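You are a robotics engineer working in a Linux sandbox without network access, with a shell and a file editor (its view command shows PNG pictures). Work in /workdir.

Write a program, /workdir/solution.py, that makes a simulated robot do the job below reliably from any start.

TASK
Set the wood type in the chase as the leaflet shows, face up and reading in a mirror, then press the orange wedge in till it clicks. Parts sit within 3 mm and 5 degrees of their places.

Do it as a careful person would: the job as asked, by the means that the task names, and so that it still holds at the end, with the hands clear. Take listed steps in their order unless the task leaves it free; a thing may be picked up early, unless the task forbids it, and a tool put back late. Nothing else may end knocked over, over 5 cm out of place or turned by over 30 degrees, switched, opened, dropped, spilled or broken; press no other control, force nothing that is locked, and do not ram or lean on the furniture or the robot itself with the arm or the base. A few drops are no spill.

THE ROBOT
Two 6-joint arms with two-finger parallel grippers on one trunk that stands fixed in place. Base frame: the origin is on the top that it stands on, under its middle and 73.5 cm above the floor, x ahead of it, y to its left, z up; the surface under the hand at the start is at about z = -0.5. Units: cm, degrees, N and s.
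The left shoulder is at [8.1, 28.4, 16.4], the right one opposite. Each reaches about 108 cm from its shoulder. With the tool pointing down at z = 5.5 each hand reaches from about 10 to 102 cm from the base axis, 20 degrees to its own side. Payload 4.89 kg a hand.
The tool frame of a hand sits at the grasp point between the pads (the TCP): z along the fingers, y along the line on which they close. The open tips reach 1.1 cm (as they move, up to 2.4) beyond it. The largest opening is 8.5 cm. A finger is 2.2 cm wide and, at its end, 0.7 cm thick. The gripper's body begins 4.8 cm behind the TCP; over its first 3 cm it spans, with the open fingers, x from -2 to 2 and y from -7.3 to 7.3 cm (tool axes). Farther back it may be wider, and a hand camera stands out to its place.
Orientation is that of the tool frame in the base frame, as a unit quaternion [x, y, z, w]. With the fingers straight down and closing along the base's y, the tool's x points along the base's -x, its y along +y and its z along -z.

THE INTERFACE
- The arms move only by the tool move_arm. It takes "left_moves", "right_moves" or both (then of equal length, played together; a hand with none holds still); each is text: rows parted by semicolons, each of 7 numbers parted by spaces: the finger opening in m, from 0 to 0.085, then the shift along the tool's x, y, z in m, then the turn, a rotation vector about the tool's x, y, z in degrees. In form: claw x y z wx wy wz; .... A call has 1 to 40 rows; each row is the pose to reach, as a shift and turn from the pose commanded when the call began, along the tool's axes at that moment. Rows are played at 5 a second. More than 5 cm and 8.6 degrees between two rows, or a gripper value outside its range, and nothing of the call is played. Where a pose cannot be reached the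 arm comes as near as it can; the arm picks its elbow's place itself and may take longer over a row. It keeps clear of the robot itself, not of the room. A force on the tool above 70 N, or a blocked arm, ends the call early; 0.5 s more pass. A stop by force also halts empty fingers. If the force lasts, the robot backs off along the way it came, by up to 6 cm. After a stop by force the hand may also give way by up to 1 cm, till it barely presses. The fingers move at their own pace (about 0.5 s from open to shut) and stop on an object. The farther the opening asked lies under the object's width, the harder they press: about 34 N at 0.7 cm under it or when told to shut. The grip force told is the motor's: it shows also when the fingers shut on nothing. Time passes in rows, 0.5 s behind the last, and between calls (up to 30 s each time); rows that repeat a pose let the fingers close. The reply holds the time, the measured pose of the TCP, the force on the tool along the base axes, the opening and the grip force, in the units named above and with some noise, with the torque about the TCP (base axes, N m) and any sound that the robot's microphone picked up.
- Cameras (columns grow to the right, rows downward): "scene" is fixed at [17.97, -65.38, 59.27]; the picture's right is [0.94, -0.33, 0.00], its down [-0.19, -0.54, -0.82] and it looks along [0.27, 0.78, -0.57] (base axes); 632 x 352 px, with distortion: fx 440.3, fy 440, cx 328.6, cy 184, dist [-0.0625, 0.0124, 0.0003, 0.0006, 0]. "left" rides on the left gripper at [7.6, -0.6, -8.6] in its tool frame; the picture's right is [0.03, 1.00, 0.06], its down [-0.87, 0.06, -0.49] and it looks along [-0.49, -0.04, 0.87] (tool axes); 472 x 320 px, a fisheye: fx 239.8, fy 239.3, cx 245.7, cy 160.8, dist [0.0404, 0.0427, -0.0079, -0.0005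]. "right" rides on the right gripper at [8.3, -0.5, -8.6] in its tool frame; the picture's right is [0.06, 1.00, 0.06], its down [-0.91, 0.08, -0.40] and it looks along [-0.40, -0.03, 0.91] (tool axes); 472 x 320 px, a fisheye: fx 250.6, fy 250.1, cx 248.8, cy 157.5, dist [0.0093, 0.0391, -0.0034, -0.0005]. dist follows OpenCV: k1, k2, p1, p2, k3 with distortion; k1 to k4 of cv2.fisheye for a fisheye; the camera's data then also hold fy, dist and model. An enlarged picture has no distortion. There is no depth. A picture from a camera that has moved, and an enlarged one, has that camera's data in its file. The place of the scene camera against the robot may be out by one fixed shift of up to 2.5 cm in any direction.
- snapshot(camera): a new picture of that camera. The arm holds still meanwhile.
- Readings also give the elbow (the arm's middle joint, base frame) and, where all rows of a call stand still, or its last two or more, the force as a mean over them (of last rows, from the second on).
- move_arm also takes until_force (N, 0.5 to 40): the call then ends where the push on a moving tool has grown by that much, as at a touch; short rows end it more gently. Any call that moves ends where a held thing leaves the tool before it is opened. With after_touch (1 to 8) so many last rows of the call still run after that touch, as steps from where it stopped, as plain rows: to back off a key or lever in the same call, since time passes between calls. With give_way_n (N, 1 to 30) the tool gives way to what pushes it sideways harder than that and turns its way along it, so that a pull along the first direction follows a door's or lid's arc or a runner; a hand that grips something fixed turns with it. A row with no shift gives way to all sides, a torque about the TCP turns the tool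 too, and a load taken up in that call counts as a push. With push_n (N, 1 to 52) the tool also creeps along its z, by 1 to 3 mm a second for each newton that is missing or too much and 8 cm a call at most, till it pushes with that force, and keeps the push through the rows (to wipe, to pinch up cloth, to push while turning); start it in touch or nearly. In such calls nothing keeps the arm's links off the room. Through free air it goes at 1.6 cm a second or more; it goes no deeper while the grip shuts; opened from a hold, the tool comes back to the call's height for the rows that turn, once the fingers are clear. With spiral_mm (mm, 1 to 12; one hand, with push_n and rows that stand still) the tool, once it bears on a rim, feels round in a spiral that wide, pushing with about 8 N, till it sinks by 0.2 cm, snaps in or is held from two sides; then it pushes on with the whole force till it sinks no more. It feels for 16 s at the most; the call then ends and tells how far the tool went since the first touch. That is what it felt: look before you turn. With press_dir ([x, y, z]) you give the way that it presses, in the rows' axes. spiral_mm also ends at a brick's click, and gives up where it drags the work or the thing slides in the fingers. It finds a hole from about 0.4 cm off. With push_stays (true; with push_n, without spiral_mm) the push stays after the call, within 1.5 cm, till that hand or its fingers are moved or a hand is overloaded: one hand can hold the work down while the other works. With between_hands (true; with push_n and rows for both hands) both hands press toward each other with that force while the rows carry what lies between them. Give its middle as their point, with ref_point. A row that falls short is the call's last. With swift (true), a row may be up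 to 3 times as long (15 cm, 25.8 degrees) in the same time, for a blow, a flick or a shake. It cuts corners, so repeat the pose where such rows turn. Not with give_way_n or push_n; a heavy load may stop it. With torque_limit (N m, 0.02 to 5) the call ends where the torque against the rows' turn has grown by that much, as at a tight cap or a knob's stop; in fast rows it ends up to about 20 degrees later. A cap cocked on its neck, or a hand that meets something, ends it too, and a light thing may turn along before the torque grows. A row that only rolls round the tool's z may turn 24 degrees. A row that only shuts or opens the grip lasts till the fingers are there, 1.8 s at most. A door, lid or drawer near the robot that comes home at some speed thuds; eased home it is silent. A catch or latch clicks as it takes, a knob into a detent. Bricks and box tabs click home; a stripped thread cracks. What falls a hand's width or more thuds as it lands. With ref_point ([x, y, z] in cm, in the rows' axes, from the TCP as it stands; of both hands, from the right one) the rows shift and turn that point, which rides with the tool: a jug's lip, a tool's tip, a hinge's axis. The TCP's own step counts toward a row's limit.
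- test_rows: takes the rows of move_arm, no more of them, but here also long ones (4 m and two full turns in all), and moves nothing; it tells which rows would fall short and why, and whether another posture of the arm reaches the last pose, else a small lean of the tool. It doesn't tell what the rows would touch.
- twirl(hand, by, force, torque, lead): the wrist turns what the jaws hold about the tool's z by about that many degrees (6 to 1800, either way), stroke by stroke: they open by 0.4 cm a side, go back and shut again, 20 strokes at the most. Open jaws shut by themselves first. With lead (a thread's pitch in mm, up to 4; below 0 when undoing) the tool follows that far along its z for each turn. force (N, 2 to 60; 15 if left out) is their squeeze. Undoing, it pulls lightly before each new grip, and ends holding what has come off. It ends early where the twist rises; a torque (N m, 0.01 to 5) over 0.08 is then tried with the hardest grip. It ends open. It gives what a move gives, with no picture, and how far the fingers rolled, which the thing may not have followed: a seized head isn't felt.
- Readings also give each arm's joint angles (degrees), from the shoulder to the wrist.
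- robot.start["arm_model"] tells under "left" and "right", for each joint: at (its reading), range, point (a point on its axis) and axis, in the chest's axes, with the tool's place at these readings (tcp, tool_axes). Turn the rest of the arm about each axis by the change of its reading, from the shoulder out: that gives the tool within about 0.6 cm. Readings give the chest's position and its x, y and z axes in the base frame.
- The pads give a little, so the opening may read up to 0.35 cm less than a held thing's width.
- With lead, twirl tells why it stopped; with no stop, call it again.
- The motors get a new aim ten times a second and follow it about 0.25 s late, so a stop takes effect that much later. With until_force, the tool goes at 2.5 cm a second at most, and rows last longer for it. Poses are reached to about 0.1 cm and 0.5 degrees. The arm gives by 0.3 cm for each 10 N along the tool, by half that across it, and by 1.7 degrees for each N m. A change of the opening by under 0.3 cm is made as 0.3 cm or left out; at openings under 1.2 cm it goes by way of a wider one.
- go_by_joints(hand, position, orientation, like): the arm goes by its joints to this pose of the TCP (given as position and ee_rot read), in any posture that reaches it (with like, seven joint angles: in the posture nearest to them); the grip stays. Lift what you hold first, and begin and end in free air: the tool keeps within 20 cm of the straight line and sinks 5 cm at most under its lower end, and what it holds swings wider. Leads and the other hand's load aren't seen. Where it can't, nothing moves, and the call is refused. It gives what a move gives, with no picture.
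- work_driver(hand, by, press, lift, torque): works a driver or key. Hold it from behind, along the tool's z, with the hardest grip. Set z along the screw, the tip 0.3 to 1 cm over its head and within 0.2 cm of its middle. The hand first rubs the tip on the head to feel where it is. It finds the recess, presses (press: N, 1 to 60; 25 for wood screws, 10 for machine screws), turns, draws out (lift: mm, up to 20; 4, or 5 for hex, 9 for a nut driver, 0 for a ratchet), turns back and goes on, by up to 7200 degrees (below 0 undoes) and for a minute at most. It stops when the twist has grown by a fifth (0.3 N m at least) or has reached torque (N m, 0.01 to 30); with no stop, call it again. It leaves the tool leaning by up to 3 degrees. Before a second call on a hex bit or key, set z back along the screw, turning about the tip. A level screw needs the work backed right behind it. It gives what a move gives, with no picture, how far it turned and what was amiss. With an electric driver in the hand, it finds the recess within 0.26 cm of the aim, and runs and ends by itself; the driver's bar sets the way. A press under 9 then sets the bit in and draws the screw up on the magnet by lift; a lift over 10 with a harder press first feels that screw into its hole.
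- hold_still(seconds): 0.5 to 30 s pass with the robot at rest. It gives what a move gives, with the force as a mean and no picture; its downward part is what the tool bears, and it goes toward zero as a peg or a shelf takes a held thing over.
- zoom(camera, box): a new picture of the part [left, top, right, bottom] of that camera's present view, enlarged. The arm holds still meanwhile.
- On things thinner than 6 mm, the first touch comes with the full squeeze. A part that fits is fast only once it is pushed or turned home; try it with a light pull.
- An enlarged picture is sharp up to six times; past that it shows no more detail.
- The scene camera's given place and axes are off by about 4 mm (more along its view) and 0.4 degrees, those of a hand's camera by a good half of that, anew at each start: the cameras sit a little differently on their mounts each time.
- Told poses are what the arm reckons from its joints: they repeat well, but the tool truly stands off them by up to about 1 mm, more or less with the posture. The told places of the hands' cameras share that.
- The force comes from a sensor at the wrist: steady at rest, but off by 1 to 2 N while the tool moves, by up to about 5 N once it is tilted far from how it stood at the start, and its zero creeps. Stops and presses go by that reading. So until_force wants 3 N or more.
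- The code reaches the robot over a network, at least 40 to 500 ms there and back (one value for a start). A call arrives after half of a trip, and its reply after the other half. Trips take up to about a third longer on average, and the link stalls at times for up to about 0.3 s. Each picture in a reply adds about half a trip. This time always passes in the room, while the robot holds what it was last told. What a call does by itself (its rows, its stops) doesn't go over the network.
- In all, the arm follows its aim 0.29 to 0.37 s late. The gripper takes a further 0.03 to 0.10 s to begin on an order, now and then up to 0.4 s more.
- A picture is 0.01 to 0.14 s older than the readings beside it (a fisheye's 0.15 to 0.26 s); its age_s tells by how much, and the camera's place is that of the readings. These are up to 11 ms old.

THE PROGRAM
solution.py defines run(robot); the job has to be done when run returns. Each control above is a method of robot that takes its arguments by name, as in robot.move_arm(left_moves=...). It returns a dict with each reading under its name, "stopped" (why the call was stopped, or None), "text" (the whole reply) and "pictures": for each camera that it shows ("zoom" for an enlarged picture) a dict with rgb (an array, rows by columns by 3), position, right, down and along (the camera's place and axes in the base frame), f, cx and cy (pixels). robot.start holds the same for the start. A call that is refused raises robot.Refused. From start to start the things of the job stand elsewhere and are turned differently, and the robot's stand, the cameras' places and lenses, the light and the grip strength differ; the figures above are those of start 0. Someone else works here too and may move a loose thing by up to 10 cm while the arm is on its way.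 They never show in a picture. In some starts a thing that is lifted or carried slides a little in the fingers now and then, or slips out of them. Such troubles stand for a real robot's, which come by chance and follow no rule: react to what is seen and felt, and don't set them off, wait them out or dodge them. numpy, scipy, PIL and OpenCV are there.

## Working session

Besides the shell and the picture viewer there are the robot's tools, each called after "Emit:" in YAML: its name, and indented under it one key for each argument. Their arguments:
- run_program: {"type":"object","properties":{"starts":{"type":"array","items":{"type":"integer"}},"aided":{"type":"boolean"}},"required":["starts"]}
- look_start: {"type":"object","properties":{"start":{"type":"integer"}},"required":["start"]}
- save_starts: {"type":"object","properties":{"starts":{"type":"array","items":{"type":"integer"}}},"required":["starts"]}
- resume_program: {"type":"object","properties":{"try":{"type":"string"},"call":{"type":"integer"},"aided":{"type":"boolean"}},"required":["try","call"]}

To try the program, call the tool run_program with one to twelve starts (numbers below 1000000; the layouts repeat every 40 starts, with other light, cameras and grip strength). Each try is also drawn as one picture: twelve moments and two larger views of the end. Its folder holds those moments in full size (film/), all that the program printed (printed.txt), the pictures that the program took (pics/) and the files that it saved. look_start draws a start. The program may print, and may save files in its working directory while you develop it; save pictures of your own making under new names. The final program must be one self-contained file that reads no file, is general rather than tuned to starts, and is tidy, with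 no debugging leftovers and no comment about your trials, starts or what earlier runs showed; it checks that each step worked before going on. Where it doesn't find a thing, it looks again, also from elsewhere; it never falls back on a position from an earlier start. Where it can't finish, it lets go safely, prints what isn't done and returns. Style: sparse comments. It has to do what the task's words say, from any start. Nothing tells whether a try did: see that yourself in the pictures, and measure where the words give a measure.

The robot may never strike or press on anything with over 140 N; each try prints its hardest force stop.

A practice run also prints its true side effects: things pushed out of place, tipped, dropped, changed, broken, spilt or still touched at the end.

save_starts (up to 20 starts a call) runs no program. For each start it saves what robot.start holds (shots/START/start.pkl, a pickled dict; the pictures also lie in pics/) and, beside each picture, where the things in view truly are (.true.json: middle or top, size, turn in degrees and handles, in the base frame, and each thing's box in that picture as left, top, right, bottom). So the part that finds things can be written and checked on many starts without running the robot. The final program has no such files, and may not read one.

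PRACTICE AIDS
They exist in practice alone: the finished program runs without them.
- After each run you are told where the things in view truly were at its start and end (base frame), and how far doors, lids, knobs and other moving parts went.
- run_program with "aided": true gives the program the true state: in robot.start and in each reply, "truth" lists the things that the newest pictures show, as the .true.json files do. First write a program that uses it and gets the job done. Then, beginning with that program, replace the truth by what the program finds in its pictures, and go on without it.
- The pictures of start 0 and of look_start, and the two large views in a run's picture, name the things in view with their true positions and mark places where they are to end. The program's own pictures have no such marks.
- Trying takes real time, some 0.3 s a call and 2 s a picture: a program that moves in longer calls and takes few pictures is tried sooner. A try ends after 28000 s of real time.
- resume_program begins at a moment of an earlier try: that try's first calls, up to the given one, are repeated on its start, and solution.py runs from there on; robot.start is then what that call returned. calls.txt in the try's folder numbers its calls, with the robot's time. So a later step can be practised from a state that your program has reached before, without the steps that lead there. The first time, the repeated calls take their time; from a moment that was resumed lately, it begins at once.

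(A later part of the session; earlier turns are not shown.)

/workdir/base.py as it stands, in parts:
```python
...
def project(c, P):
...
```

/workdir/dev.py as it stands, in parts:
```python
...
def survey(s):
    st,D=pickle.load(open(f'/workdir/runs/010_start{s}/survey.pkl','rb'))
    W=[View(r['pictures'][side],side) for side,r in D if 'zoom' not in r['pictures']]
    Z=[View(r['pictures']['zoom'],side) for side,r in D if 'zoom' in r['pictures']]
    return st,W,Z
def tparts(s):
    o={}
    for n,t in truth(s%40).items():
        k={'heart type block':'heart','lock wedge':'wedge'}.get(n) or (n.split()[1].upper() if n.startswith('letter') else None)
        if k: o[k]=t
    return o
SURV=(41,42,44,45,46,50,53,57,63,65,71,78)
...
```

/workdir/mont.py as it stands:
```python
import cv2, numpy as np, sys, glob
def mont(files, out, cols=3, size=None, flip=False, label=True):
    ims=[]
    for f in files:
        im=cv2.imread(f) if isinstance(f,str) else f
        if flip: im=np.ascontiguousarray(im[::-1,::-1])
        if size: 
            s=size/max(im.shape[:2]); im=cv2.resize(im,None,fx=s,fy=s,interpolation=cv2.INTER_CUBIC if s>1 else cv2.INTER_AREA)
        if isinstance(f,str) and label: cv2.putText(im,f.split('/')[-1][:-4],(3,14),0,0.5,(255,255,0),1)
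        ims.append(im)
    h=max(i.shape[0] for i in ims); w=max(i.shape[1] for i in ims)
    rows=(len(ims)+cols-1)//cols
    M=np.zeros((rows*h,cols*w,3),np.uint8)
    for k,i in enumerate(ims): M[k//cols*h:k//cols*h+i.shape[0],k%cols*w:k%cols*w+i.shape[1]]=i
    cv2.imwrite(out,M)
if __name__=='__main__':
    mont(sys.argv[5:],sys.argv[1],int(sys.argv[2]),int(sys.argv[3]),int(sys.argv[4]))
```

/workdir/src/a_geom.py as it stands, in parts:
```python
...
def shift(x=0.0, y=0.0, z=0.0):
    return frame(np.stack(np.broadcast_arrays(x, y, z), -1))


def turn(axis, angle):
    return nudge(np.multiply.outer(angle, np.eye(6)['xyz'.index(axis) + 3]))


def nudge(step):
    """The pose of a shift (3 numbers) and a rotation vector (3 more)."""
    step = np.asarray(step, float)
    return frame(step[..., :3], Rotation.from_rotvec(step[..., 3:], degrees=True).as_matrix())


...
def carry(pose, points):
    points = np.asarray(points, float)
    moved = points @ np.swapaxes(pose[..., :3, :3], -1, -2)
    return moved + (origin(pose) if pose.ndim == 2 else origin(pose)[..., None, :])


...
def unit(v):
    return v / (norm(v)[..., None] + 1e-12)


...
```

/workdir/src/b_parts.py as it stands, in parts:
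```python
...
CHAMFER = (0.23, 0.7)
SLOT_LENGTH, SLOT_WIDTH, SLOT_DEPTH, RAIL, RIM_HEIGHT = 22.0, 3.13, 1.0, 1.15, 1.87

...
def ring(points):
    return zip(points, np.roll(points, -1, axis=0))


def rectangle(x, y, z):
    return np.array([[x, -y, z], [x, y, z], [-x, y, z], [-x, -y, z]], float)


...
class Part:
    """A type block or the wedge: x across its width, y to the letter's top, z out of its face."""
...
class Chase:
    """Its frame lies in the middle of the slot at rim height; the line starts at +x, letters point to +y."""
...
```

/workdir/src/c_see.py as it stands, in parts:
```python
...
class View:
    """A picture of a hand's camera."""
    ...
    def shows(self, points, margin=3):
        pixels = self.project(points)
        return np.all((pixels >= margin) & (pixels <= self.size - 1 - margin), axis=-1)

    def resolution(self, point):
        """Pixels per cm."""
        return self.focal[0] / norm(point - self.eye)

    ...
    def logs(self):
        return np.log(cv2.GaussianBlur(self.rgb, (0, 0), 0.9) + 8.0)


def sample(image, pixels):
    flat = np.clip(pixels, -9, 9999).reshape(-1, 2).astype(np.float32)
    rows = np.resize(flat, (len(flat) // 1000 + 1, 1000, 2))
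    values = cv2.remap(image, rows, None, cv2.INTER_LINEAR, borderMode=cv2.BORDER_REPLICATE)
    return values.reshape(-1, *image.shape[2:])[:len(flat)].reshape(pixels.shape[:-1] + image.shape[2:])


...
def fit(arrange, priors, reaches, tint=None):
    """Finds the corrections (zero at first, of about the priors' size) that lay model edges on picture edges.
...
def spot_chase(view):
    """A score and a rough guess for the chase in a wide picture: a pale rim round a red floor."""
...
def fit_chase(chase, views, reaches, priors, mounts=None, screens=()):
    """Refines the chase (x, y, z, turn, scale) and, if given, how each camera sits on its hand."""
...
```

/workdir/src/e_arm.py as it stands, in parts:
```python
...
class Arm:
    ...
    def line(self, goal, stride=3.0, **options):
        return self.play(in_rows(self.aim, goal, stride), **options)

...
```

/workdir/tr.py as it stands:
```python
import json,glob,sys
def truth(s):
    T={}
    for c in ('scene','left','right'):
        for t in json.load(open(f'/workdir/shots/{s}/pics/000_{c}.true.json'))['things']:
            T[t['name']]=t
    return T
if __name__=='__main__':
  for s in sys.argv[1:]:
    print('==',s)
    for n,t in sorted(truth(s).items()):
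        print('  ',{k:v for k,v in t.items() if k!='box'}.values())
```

View /workdir/v/m.png

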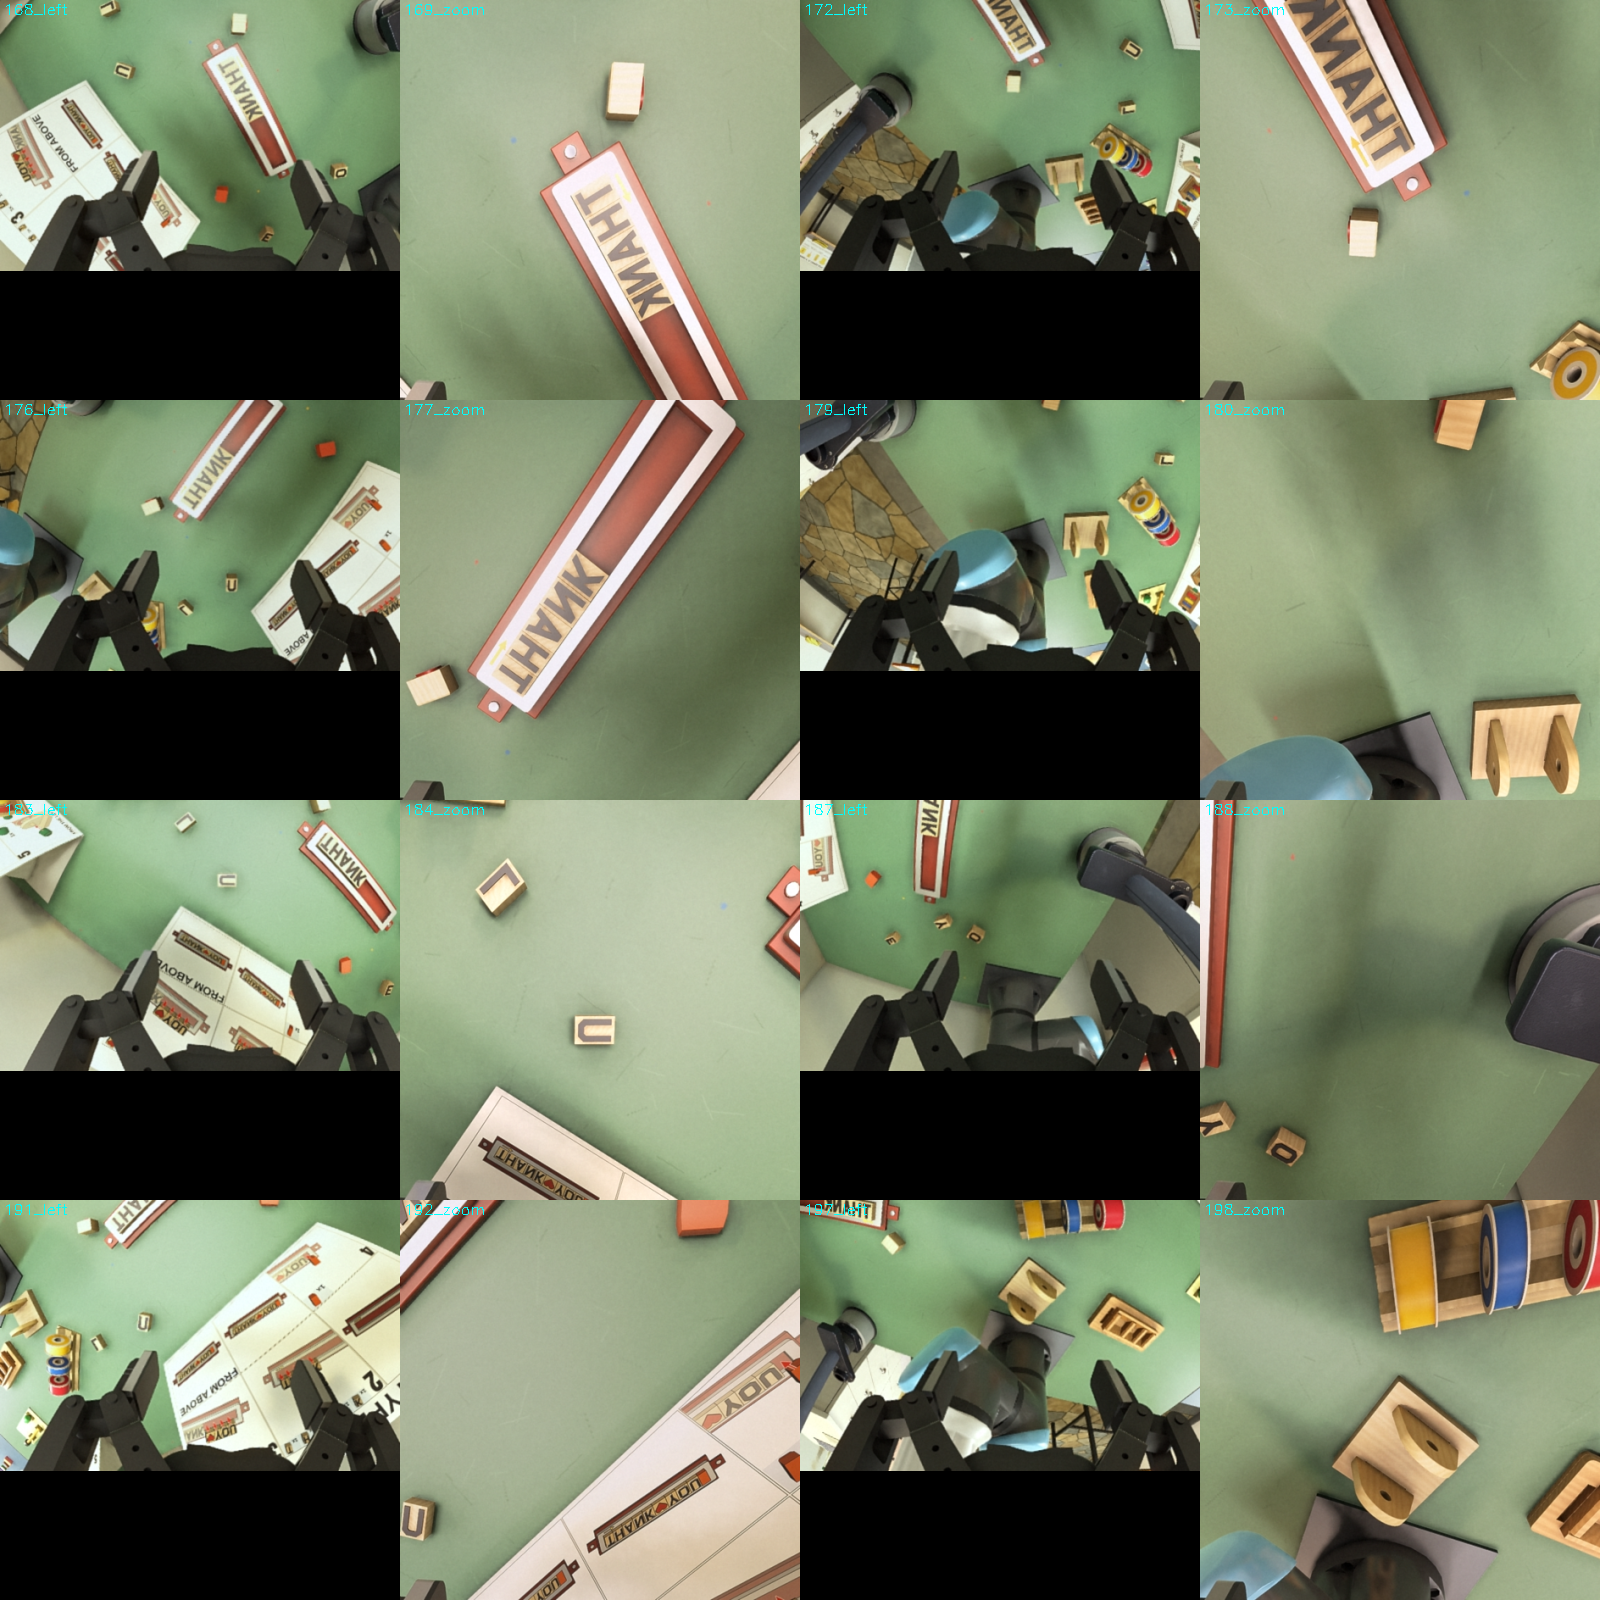

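```bash
cd /workdir; for s in 7 10 3; do mkdir -p keep/016_$s; cp -r runs/016_start$s/pics runs/016_start$s/printed.txt keep/016_$s/; done; python3 mont.py v/m.png 5 320 0 $(ls runs/016_start7/pics/*zoom.png | tail -14) $(ls runs/016_start10/pics/*zoom.png | tail -6)
```

```text
(no output)
```

View /workdir/v/m.png

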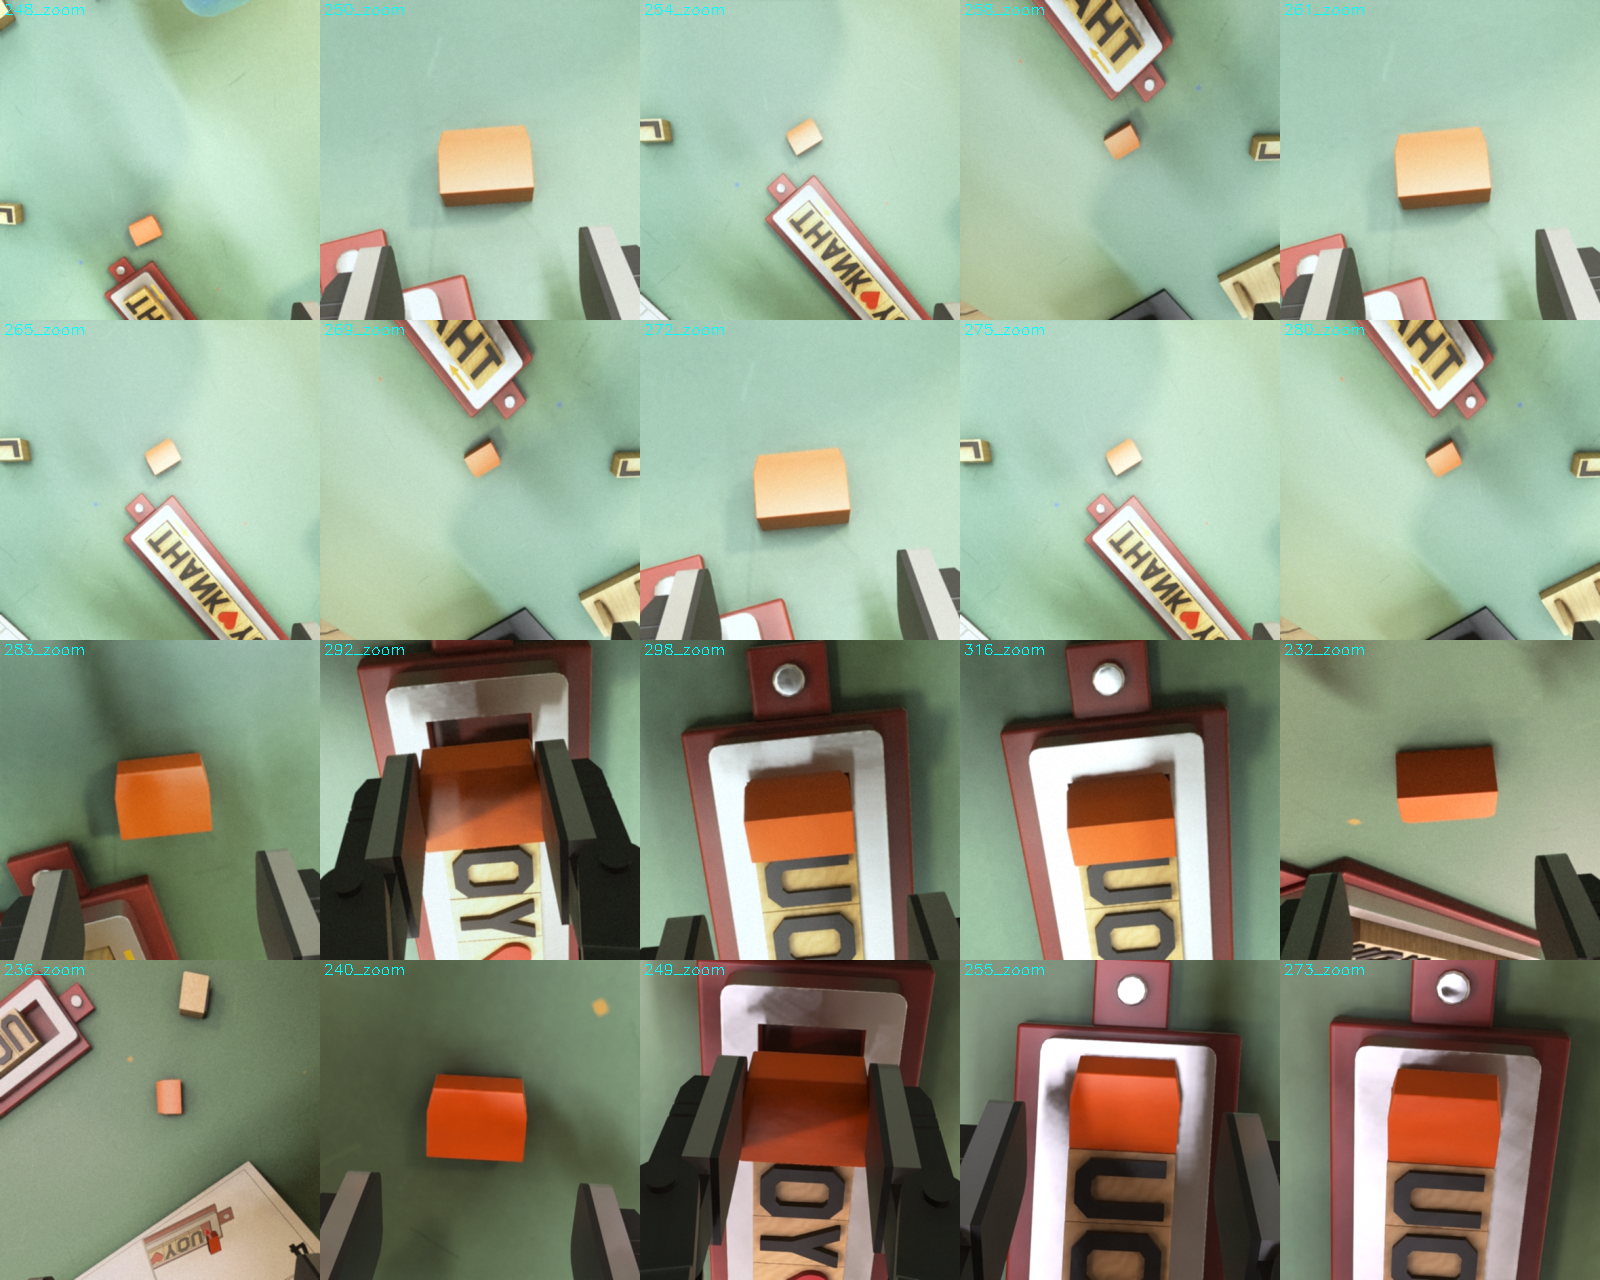

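```bash
cd /workdir && python3 - <<'E'
from dev import *
import os,collections
C=collections.Counter();N=collections.Counter()
for s in os.listdir('shots'):
    try: T=truth(s)
    except Exception: continue
    for n,t in T.items():
        if 'type block' in n or 'wedge' in n:
            N[n]+=1; C[n,round(t['tilt']/10)*10]+=1
print({k:v for k,v in C.items() if k[1]}); print(dict(N))
E
grep -h calibrated keep/016_*/printed.txt
cat >> dev.py <<'E'
def load(run,n,side='left'):
    f=glob.glob(f'/workdir/{run}/pics/{n:03d}_*.json')[0]
    d=json.load(open(f)); d['rgb']=cv2.imread(f[:-5]+'.png')[...,::-1]
    return View(d,side)
def big(view,items,centre,radius,size=520,gain=1.0):
    r=radius*view.resolution(centre); c=view.project(centre); k=size/2/r
    M=np.array([[k,0,size/2-k*c[0]],[0,k,size/2-k*c[1]]])
    im=cv2.warpAffine(np.clip(view.rgb*gain,0,255).astype(np.uint8)[...,::-1],M,(size,size),flags=cv2.INTER_CUBIC)
    for pts,col in zip(items,((255,255,0),(255,0,255),(0,255,255))):
        for u in view.project(pts): cv2.circle(im,tuple(np.round(np.clip((u-c)*k+size/2,-999,999)*16).astype(int)),22,col,-1,cv2.LINE_AA,4)
    return im
def calib(run):
    l=[l for l in open(f'/workdir/{run}/printed.txt') if l.startswith('calibrated')][0]
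    import re
    x=[float(t) for t in re.findall(r'-?\d+\.?\d*',l)]
    return l.split()[1],Chase(shift(*x[2:5])@turn('z',x[5]),(x[4]-x[7])/RIM_HEIGHT if len(l.split()[8])<5 and 0 else x[6]),nudge(x[8:14])
E
cat > t14.py <<'E'
from dev import *
import dev
run='keep/016_7'
side,ch,mount=calib(run)
V=[load(run,n).mount(mount) for n in (250,283,258,248)]
P=Part('wedge',ch.scale)
def shape(x):
    hx,hy,hz=np.array([.8,1.5,1.15])*ch.scale+x[:3]
    return [rectangle(hx-.23-x[3],hy-.23-x[4],-hz),rectangle(hx,hy,.7+x[5]-hz),rectangle(hx+x[6],hy,hz)]
best=None
for yaw in (-97,83):
    pose0=shift(23.45,-13.25,ch.table+.8*ch.scale)@turn('z',yaw)@turn('y',90)
    def edges(x,v,pose,sel=None):
        levels=shape(x)
        sides=[np.array([low[k-1],low[k],high[k],high[k-1]]) for low,high in zip(levels,levels[1:]) for k in range(4)]+[levels[0][::-1],levels[-1]]
        if sel is None:
            eye=carry(inv(pose),v.eye)
            return [i for i,f in enumerate(sides) if unit(np.cross(f[1]-f[0],f[2]-f[1]))@unit(eye-f[0])>0.06]
        pts=[];ds=[]
        for i in sel:
            for a,b in ring(sides[i]):
                for t in (.2,.35,.5,.65,.8): pts.append(a+t*(b-a)); ds.append(unit(b-a))
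        return np.array(pts),np.array(ds)
    S=[edges(np.zeros(7),v,pose0) for v in V]
    def arrange(x):
        pose=shift(*x[:3])@pose0@turn('x',x[3])
        o=[]
        for v,s in zip(V,S):
            p,d=edges(x[4:],v,pose,s); o.append((v,carry(pose,p),d@pose[:3,:3].T))
        return o
    x,s=fit(arrange,[.2,.2,.1,3]+[.1]*5+[.2,.1],(0.3,.2,.12,.1))
    print(yaw,s,x)
    if best is None or s>best[0]: best=s,arrange(x)
mont([big(v,[p],p.mean(0),2.4,700) for v,p,d in best[1]][:4],'v/m.png',2,None)
E
python3 t14.py
```

```text
{('lock wedge', 90): 50, ('letter l type block', 90): 12, ('letter e type block', 90): 13}
{'letter t type block': 50, 'letter h type block': 50, 'letter a type block': 50, 'letter n type block': 50, 'letter k type block': 50, 'letter y type block': 50, 'letter o type block': 50, 'letter u type block': 50, 'lock wedge': 50, 'letter e type block': 34, 'letter l type block': 45, 'heart type block': 49}
calibrated right 6 1.0 [26.86, 5.78, 1.19] -91.62 1.03 table -0.74 [0.25, -0.06, -0.27, -0.28, 0.04, -0.23]
calibrated left 6 1.0 [27.54, 2.58, 1.16] -86.66 0.98 table -0.68 [-0.16, -0.04, -0.25, -0.43, -0.11, -0.0]
-97 0.7 [ 0.025  0.012  0.089  0.568  0.128 -0.008 -0.011 -0.093 -0.253 -0.07  -0.376]
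83 0.7875 [ 0.033  0.011  0.092  0.17  -0.021 -0.004 -0.009  0.005 -0.09  -0.197  0.021]
```

View /workdir/v/m.png

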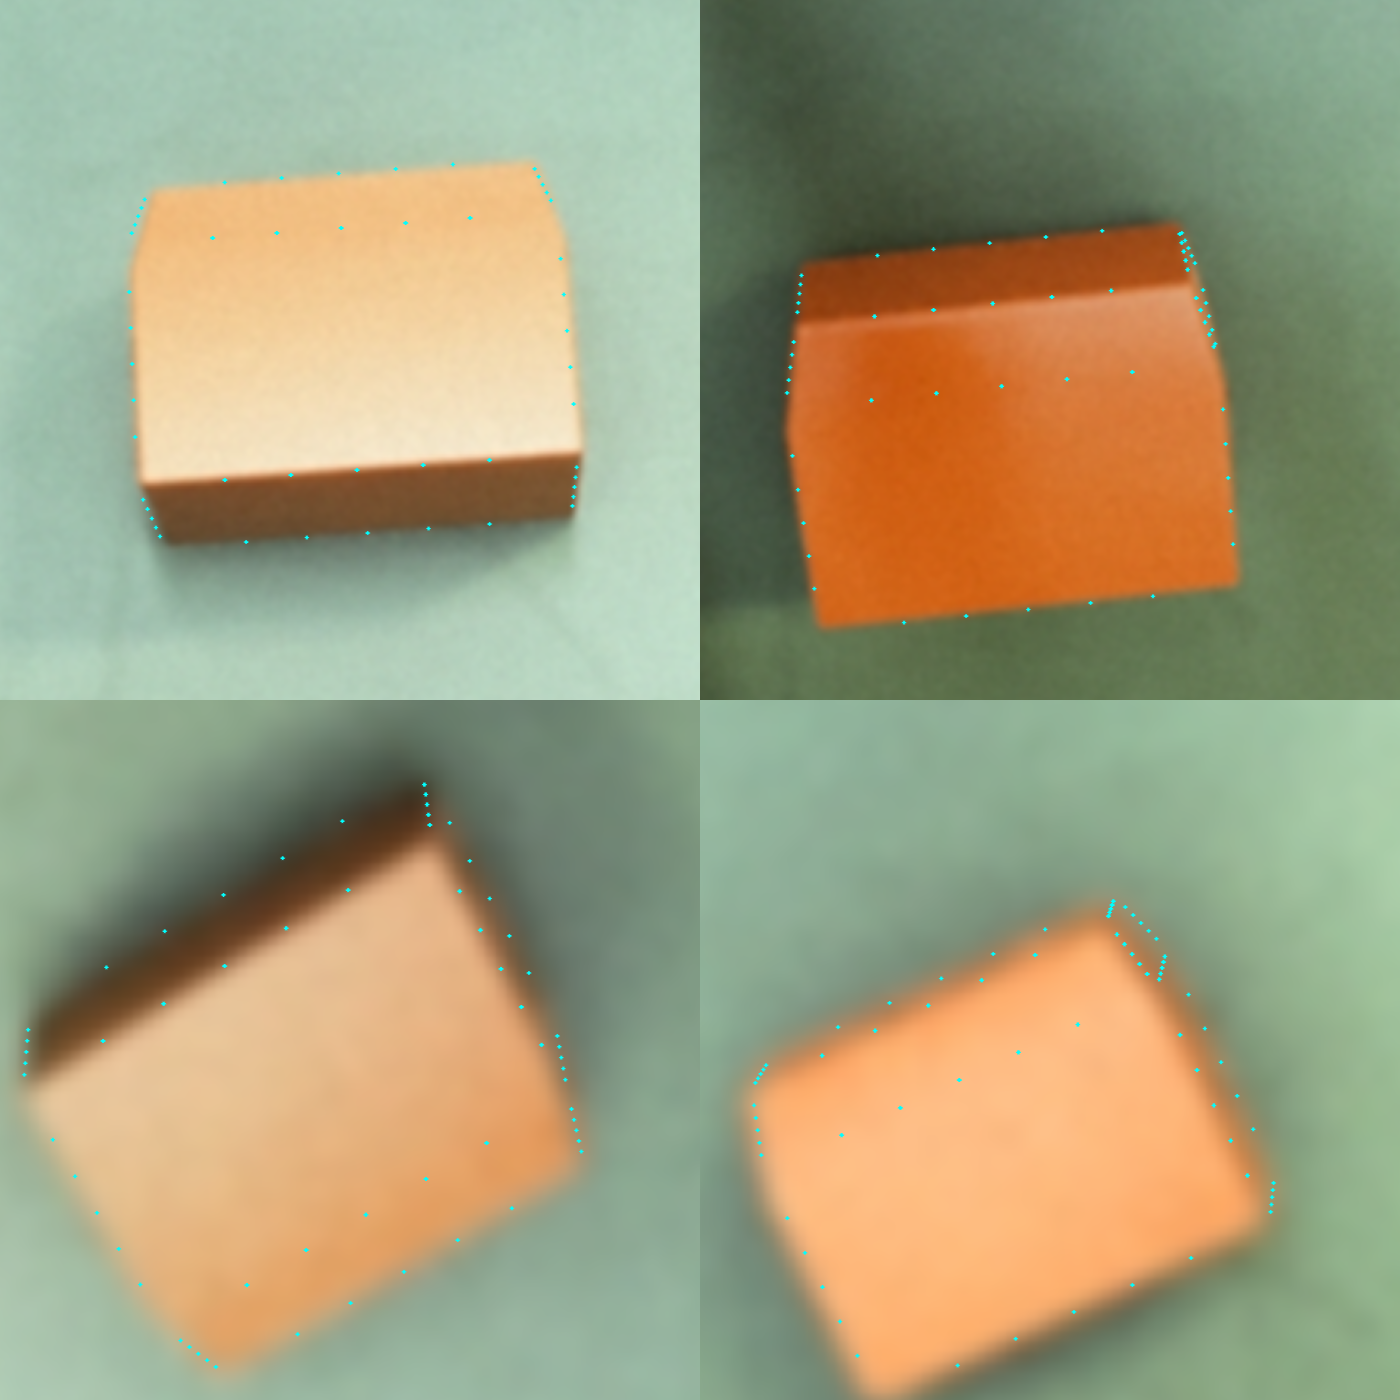

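```bash
cd /workdir && sed -i 's/22.0, 3.13, 1.0, 1.15, 1.87/22.0, 3.13, 1.0, 1.15, 1.8/' src/b_parts.py && cat t8.py | head -30; python3 -c "import matplotlib; print(matplotlib.__version__)"; cat > t15.py <<'E'
from dev import *
from t8 import setup
im=np.full((800,1000,3),255,np.uint8)
def put(a,b,c):
    for x,y in zip(a,b): cv2.circle(im,(int(200+x*400),int(550-y*300)),1,c,-1)
for x in np.arange(-.5,2,.25): cv2.line(im,(int(200+x*400),0),(int(200+x*400),800),(225,225,225)); cv2.putText(im,'%.2f'%x,(int(200+x*400),790),0,.4,(0,0,0))
for y in np.arange(-.75,2,.25): cv2.line(im,(0,int(550-y*300)),(1000,int(550-y*300)),(225,225,225)); cv2.putText(im,'%.2f'%y,(0,int(550-y*300)),0,.4,(0,0,0))
rng=np.random.default_rng(0)
for s in SURV:
    st,W,Z=survey(s); T=tparts(s)
    sc,g=spot_chase(W[0])
    best=max((spot_chase(w) for w in W[:2]),key=lambda t:t[0])[1]
    for v in Z:
        L=v.logs(); A=L[...,0]-L[...,1]; B=L[...,1]-L[...,2]
        green=A<np.percentile(A,40); ta,tb=np.median(A[green]),np.median(B[green])
        def add(pts,c):
            ok=v.shows(pts,10)&(unit(v.eye-pts)[:,2]<0.93); px=v.project(pts[ok])
            if len(px): put(sample(A,px)-ta,sample(B,px)-tb,c)
        ch,sup=fit_chase(best,[v],(0.8,.5,.3,.15),[1,.5,.15,3,.05])
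        if sup>.85:
            x=rng.uniform(-9,9,25)
            add(carry(ch.pose,ch.scale*np.c_[x,0*x,-1+0*x]),(0,0,120))
            add(carry(ch.pose,ch.scale*np.c_[x,2.15*np.sign(x),0*x]),(120,120,120))
            add(carry(ch.pose,ch.scale*np.c_[x,5*np.sign(x),-1.8+0*x]),(0,170,0))
        for n,t in T.items():
            if n=='wedge': add(np.array(t['centre'])+rng.uniform(-.45,.45,(25,3)),(0,140,255))
            elif t['tilt']>45: add(np.array(t['centre'])+rng.uniform(-.5,.5,(25,3)),(255,0,0))
cv2.imwrite('v/m.png',im)
E
python3 t15.py
```

```text
from dev import *
def setup(s):
    st,W,Z=survey(s); T=tparts(s); c0=tchase(s)
    c=max((spot_chase(w) for w in W[-2:]),key=lambda g:g[0])[1]
    c=Chase(shift(z=c0.pose[2,3]-c.pose[2,3])@c.pose,c0.scale)
    parts=[]
    for n,t in T.items():
        R=turn('z',t['yaw']) if n!='wedge' else turn('z',t['yaw']+180)@turn('y',90)
        parts.append(Part(n,c0.scale,shift(*t['centre'])@R))
    return st,W,c,parts
if __name__=='__main__':
  ims=[]
  for s in SURV:
    st,W,c,parts=setup(s); t0=time.time()
    r=Room(W,c,[p.box() for p in parts],[np.array([6,42,0]),np.array([6,-42,0])]); print(s,time.time()-t0,r.walls)
    im=cv2.applyColorMap((r.heights*8).astype(np.uint8),cv2.COLORMAP_JET)
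    for n,l in r.walls: im[r.cells@n>l]//=2
    for pose,half in c.boxes()+[p.box() for p in parts]: im[box_distance(r.cells,pose,half)<.3]=255
    ims.append(cv2.resize(im[::-1,::-1][:110,10:190],None,fx=2.2,fy=2.2,interpolation=cv2.INTER_NEAREST))
  mont(ims,'v/m1.png',3)Traceback (most recent call last):
  File "<string>", line 1, in <module>
    import matplotlib; print(matplotlib.__version__)
    ^^^^^^^^^^^^^^^^^
ModuleNotFoundError: No module named 'matplotlib'
```

View /workdir/v/m.png

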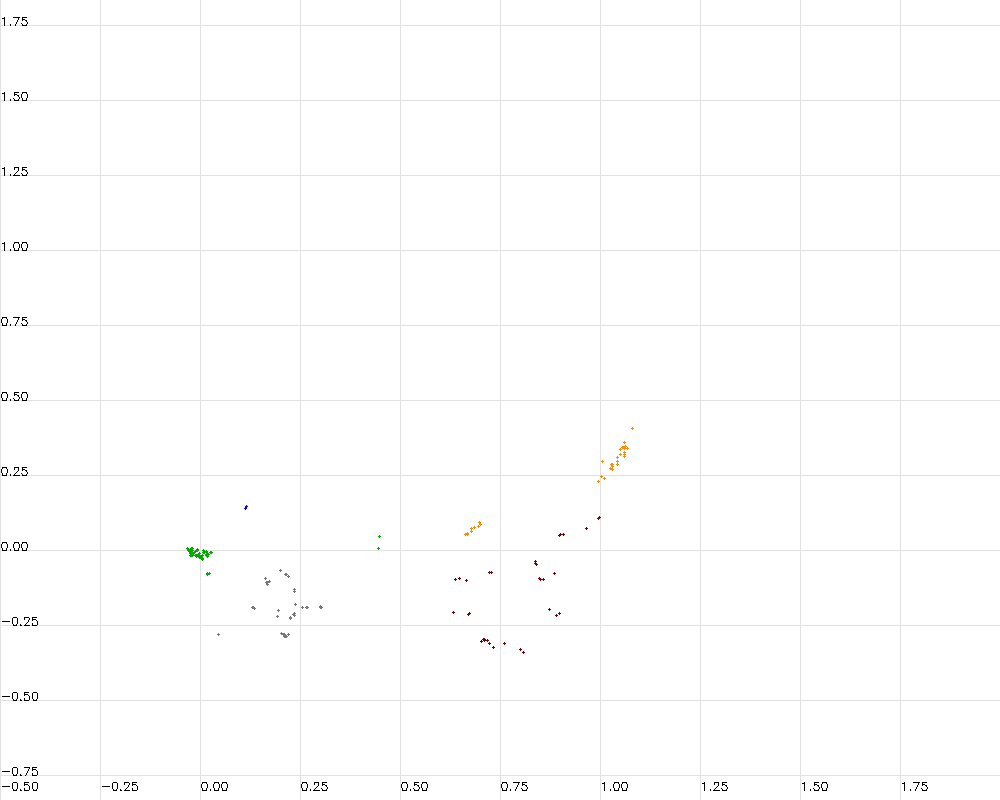

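```bash
cd /workdir && cat > t15.py <<'E'
from dev import *
L=[('keep/015',169),('keep/015',173),('keep/015',177),('keep/015',192),('keep/016_7',258),('keep/016_7',254),('keep/016_7',298),('keep/016_7',283),('keep/016_10',232),('keep/016_10',236),('keep/016_10',255),('keep/016_10',249)]
ims=[]
for run,n in L:
    v=load(run,n); G=v.logs(); A=G[...,0]-G[...,1]; B=G[...,1]-G[...,2]
    g=-A*0.75+0.25*B
    green=g>np.percentile(g,75); ta,tb=np.median(A[green]),np.median(B[green])
    a,b=A-ta,B-tb
    print(run,n,ta,tb)
    like=np.clip((a-0.1)/0.1,0,1)*np.clip((b+0.2-0.3*a)/0.15+.5,0,1)
    ims.append(np.hstack([v.rgb[...,::-1].astype(np.uint8),np.dstack([like*255*(a<0.65),like*200,like*255*(a>0.55)]).astype(np.uint8)]))
mont(ims,'v/m.png',3,520)
E
python3 t15.py
```

```text
keep/015 169 -0.12315655 0.26629305
keep/015 173 -0.12092829 0.25804925
keep/015 177 -0.124985695 0.3087921
keep/015 192 -0.10370183 0.2241857
keep/016_7 258 -0.20535827 0.1555934
keep/016_7 254 -0.20701146 0.14560103
keep/016_7 298 -0.19075727 0.21895933
keep/016_7 283 -0.19193888 0.32378578
keep/016_10 232 -0.11493254 0.22302938
keep/016_10 236 -0.13766861 0.26399732
keep/016_10 255 -0.11768913 0.15893316
keep/016_10 249 -0.07601476 0.17583895
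```

View /workdir/v/m.png

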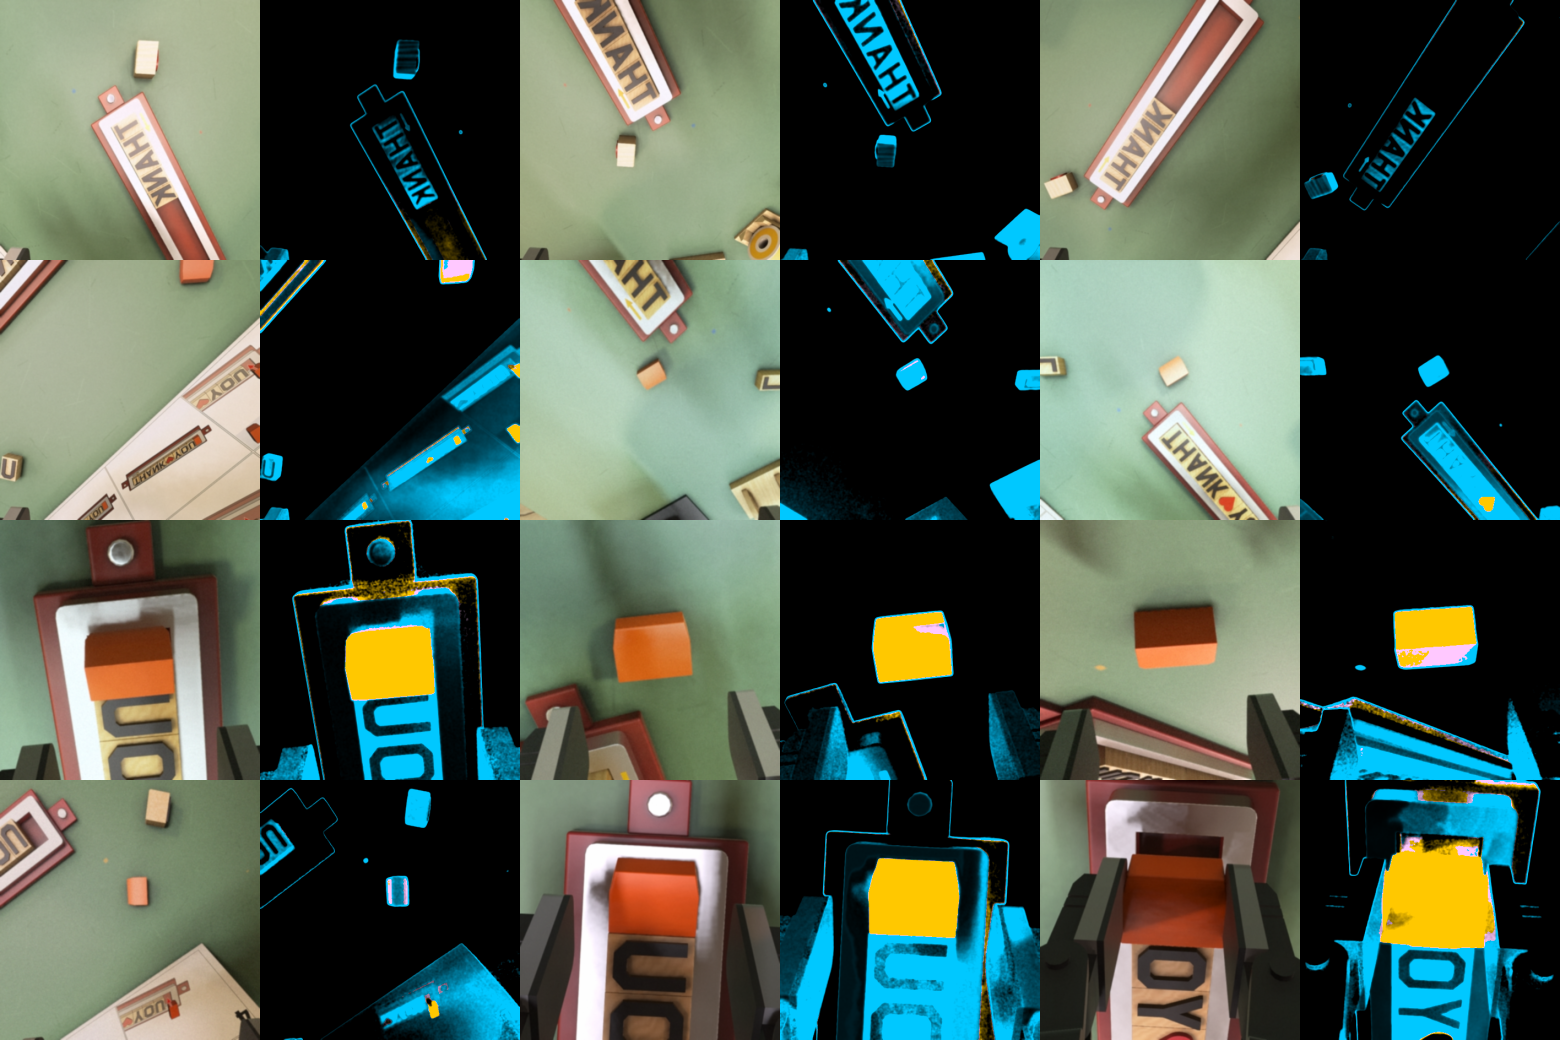

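```bash
cd /workdir && ls runs/016_start7/film runs/016_start10/film | tr '\n' ' '; python3 -c "
import cv2,numpy as np
a=[cv2.imread(f'runs/016_start{s}/film.png')[595:,640:] for s in (7,10)]
cv2.imwrite('v/m.png',cv2.resize(np.hstack(a),None,fx=1.3,fy=1.3,interpolation=cv2.INTER_CUBIC))"
```

```text
runs/016_start10/film: 00_0s.png 01_20s.png 02_78s.png 03_103s.png 04_125s.png 05_160s.png 06_191s.png 07_242s.png 08_286s.png 09_340s.png 10_421s.png 11_486s.png  runs/016_start7/film: 00_0s.png 01_28s.png 02_70s.png 03_102s.png 04_128s.png 05_166s.png 06_201s.png 07_256s.png 08_318s.png 09_394s.png 10_460s.png 11_555s.png 
```

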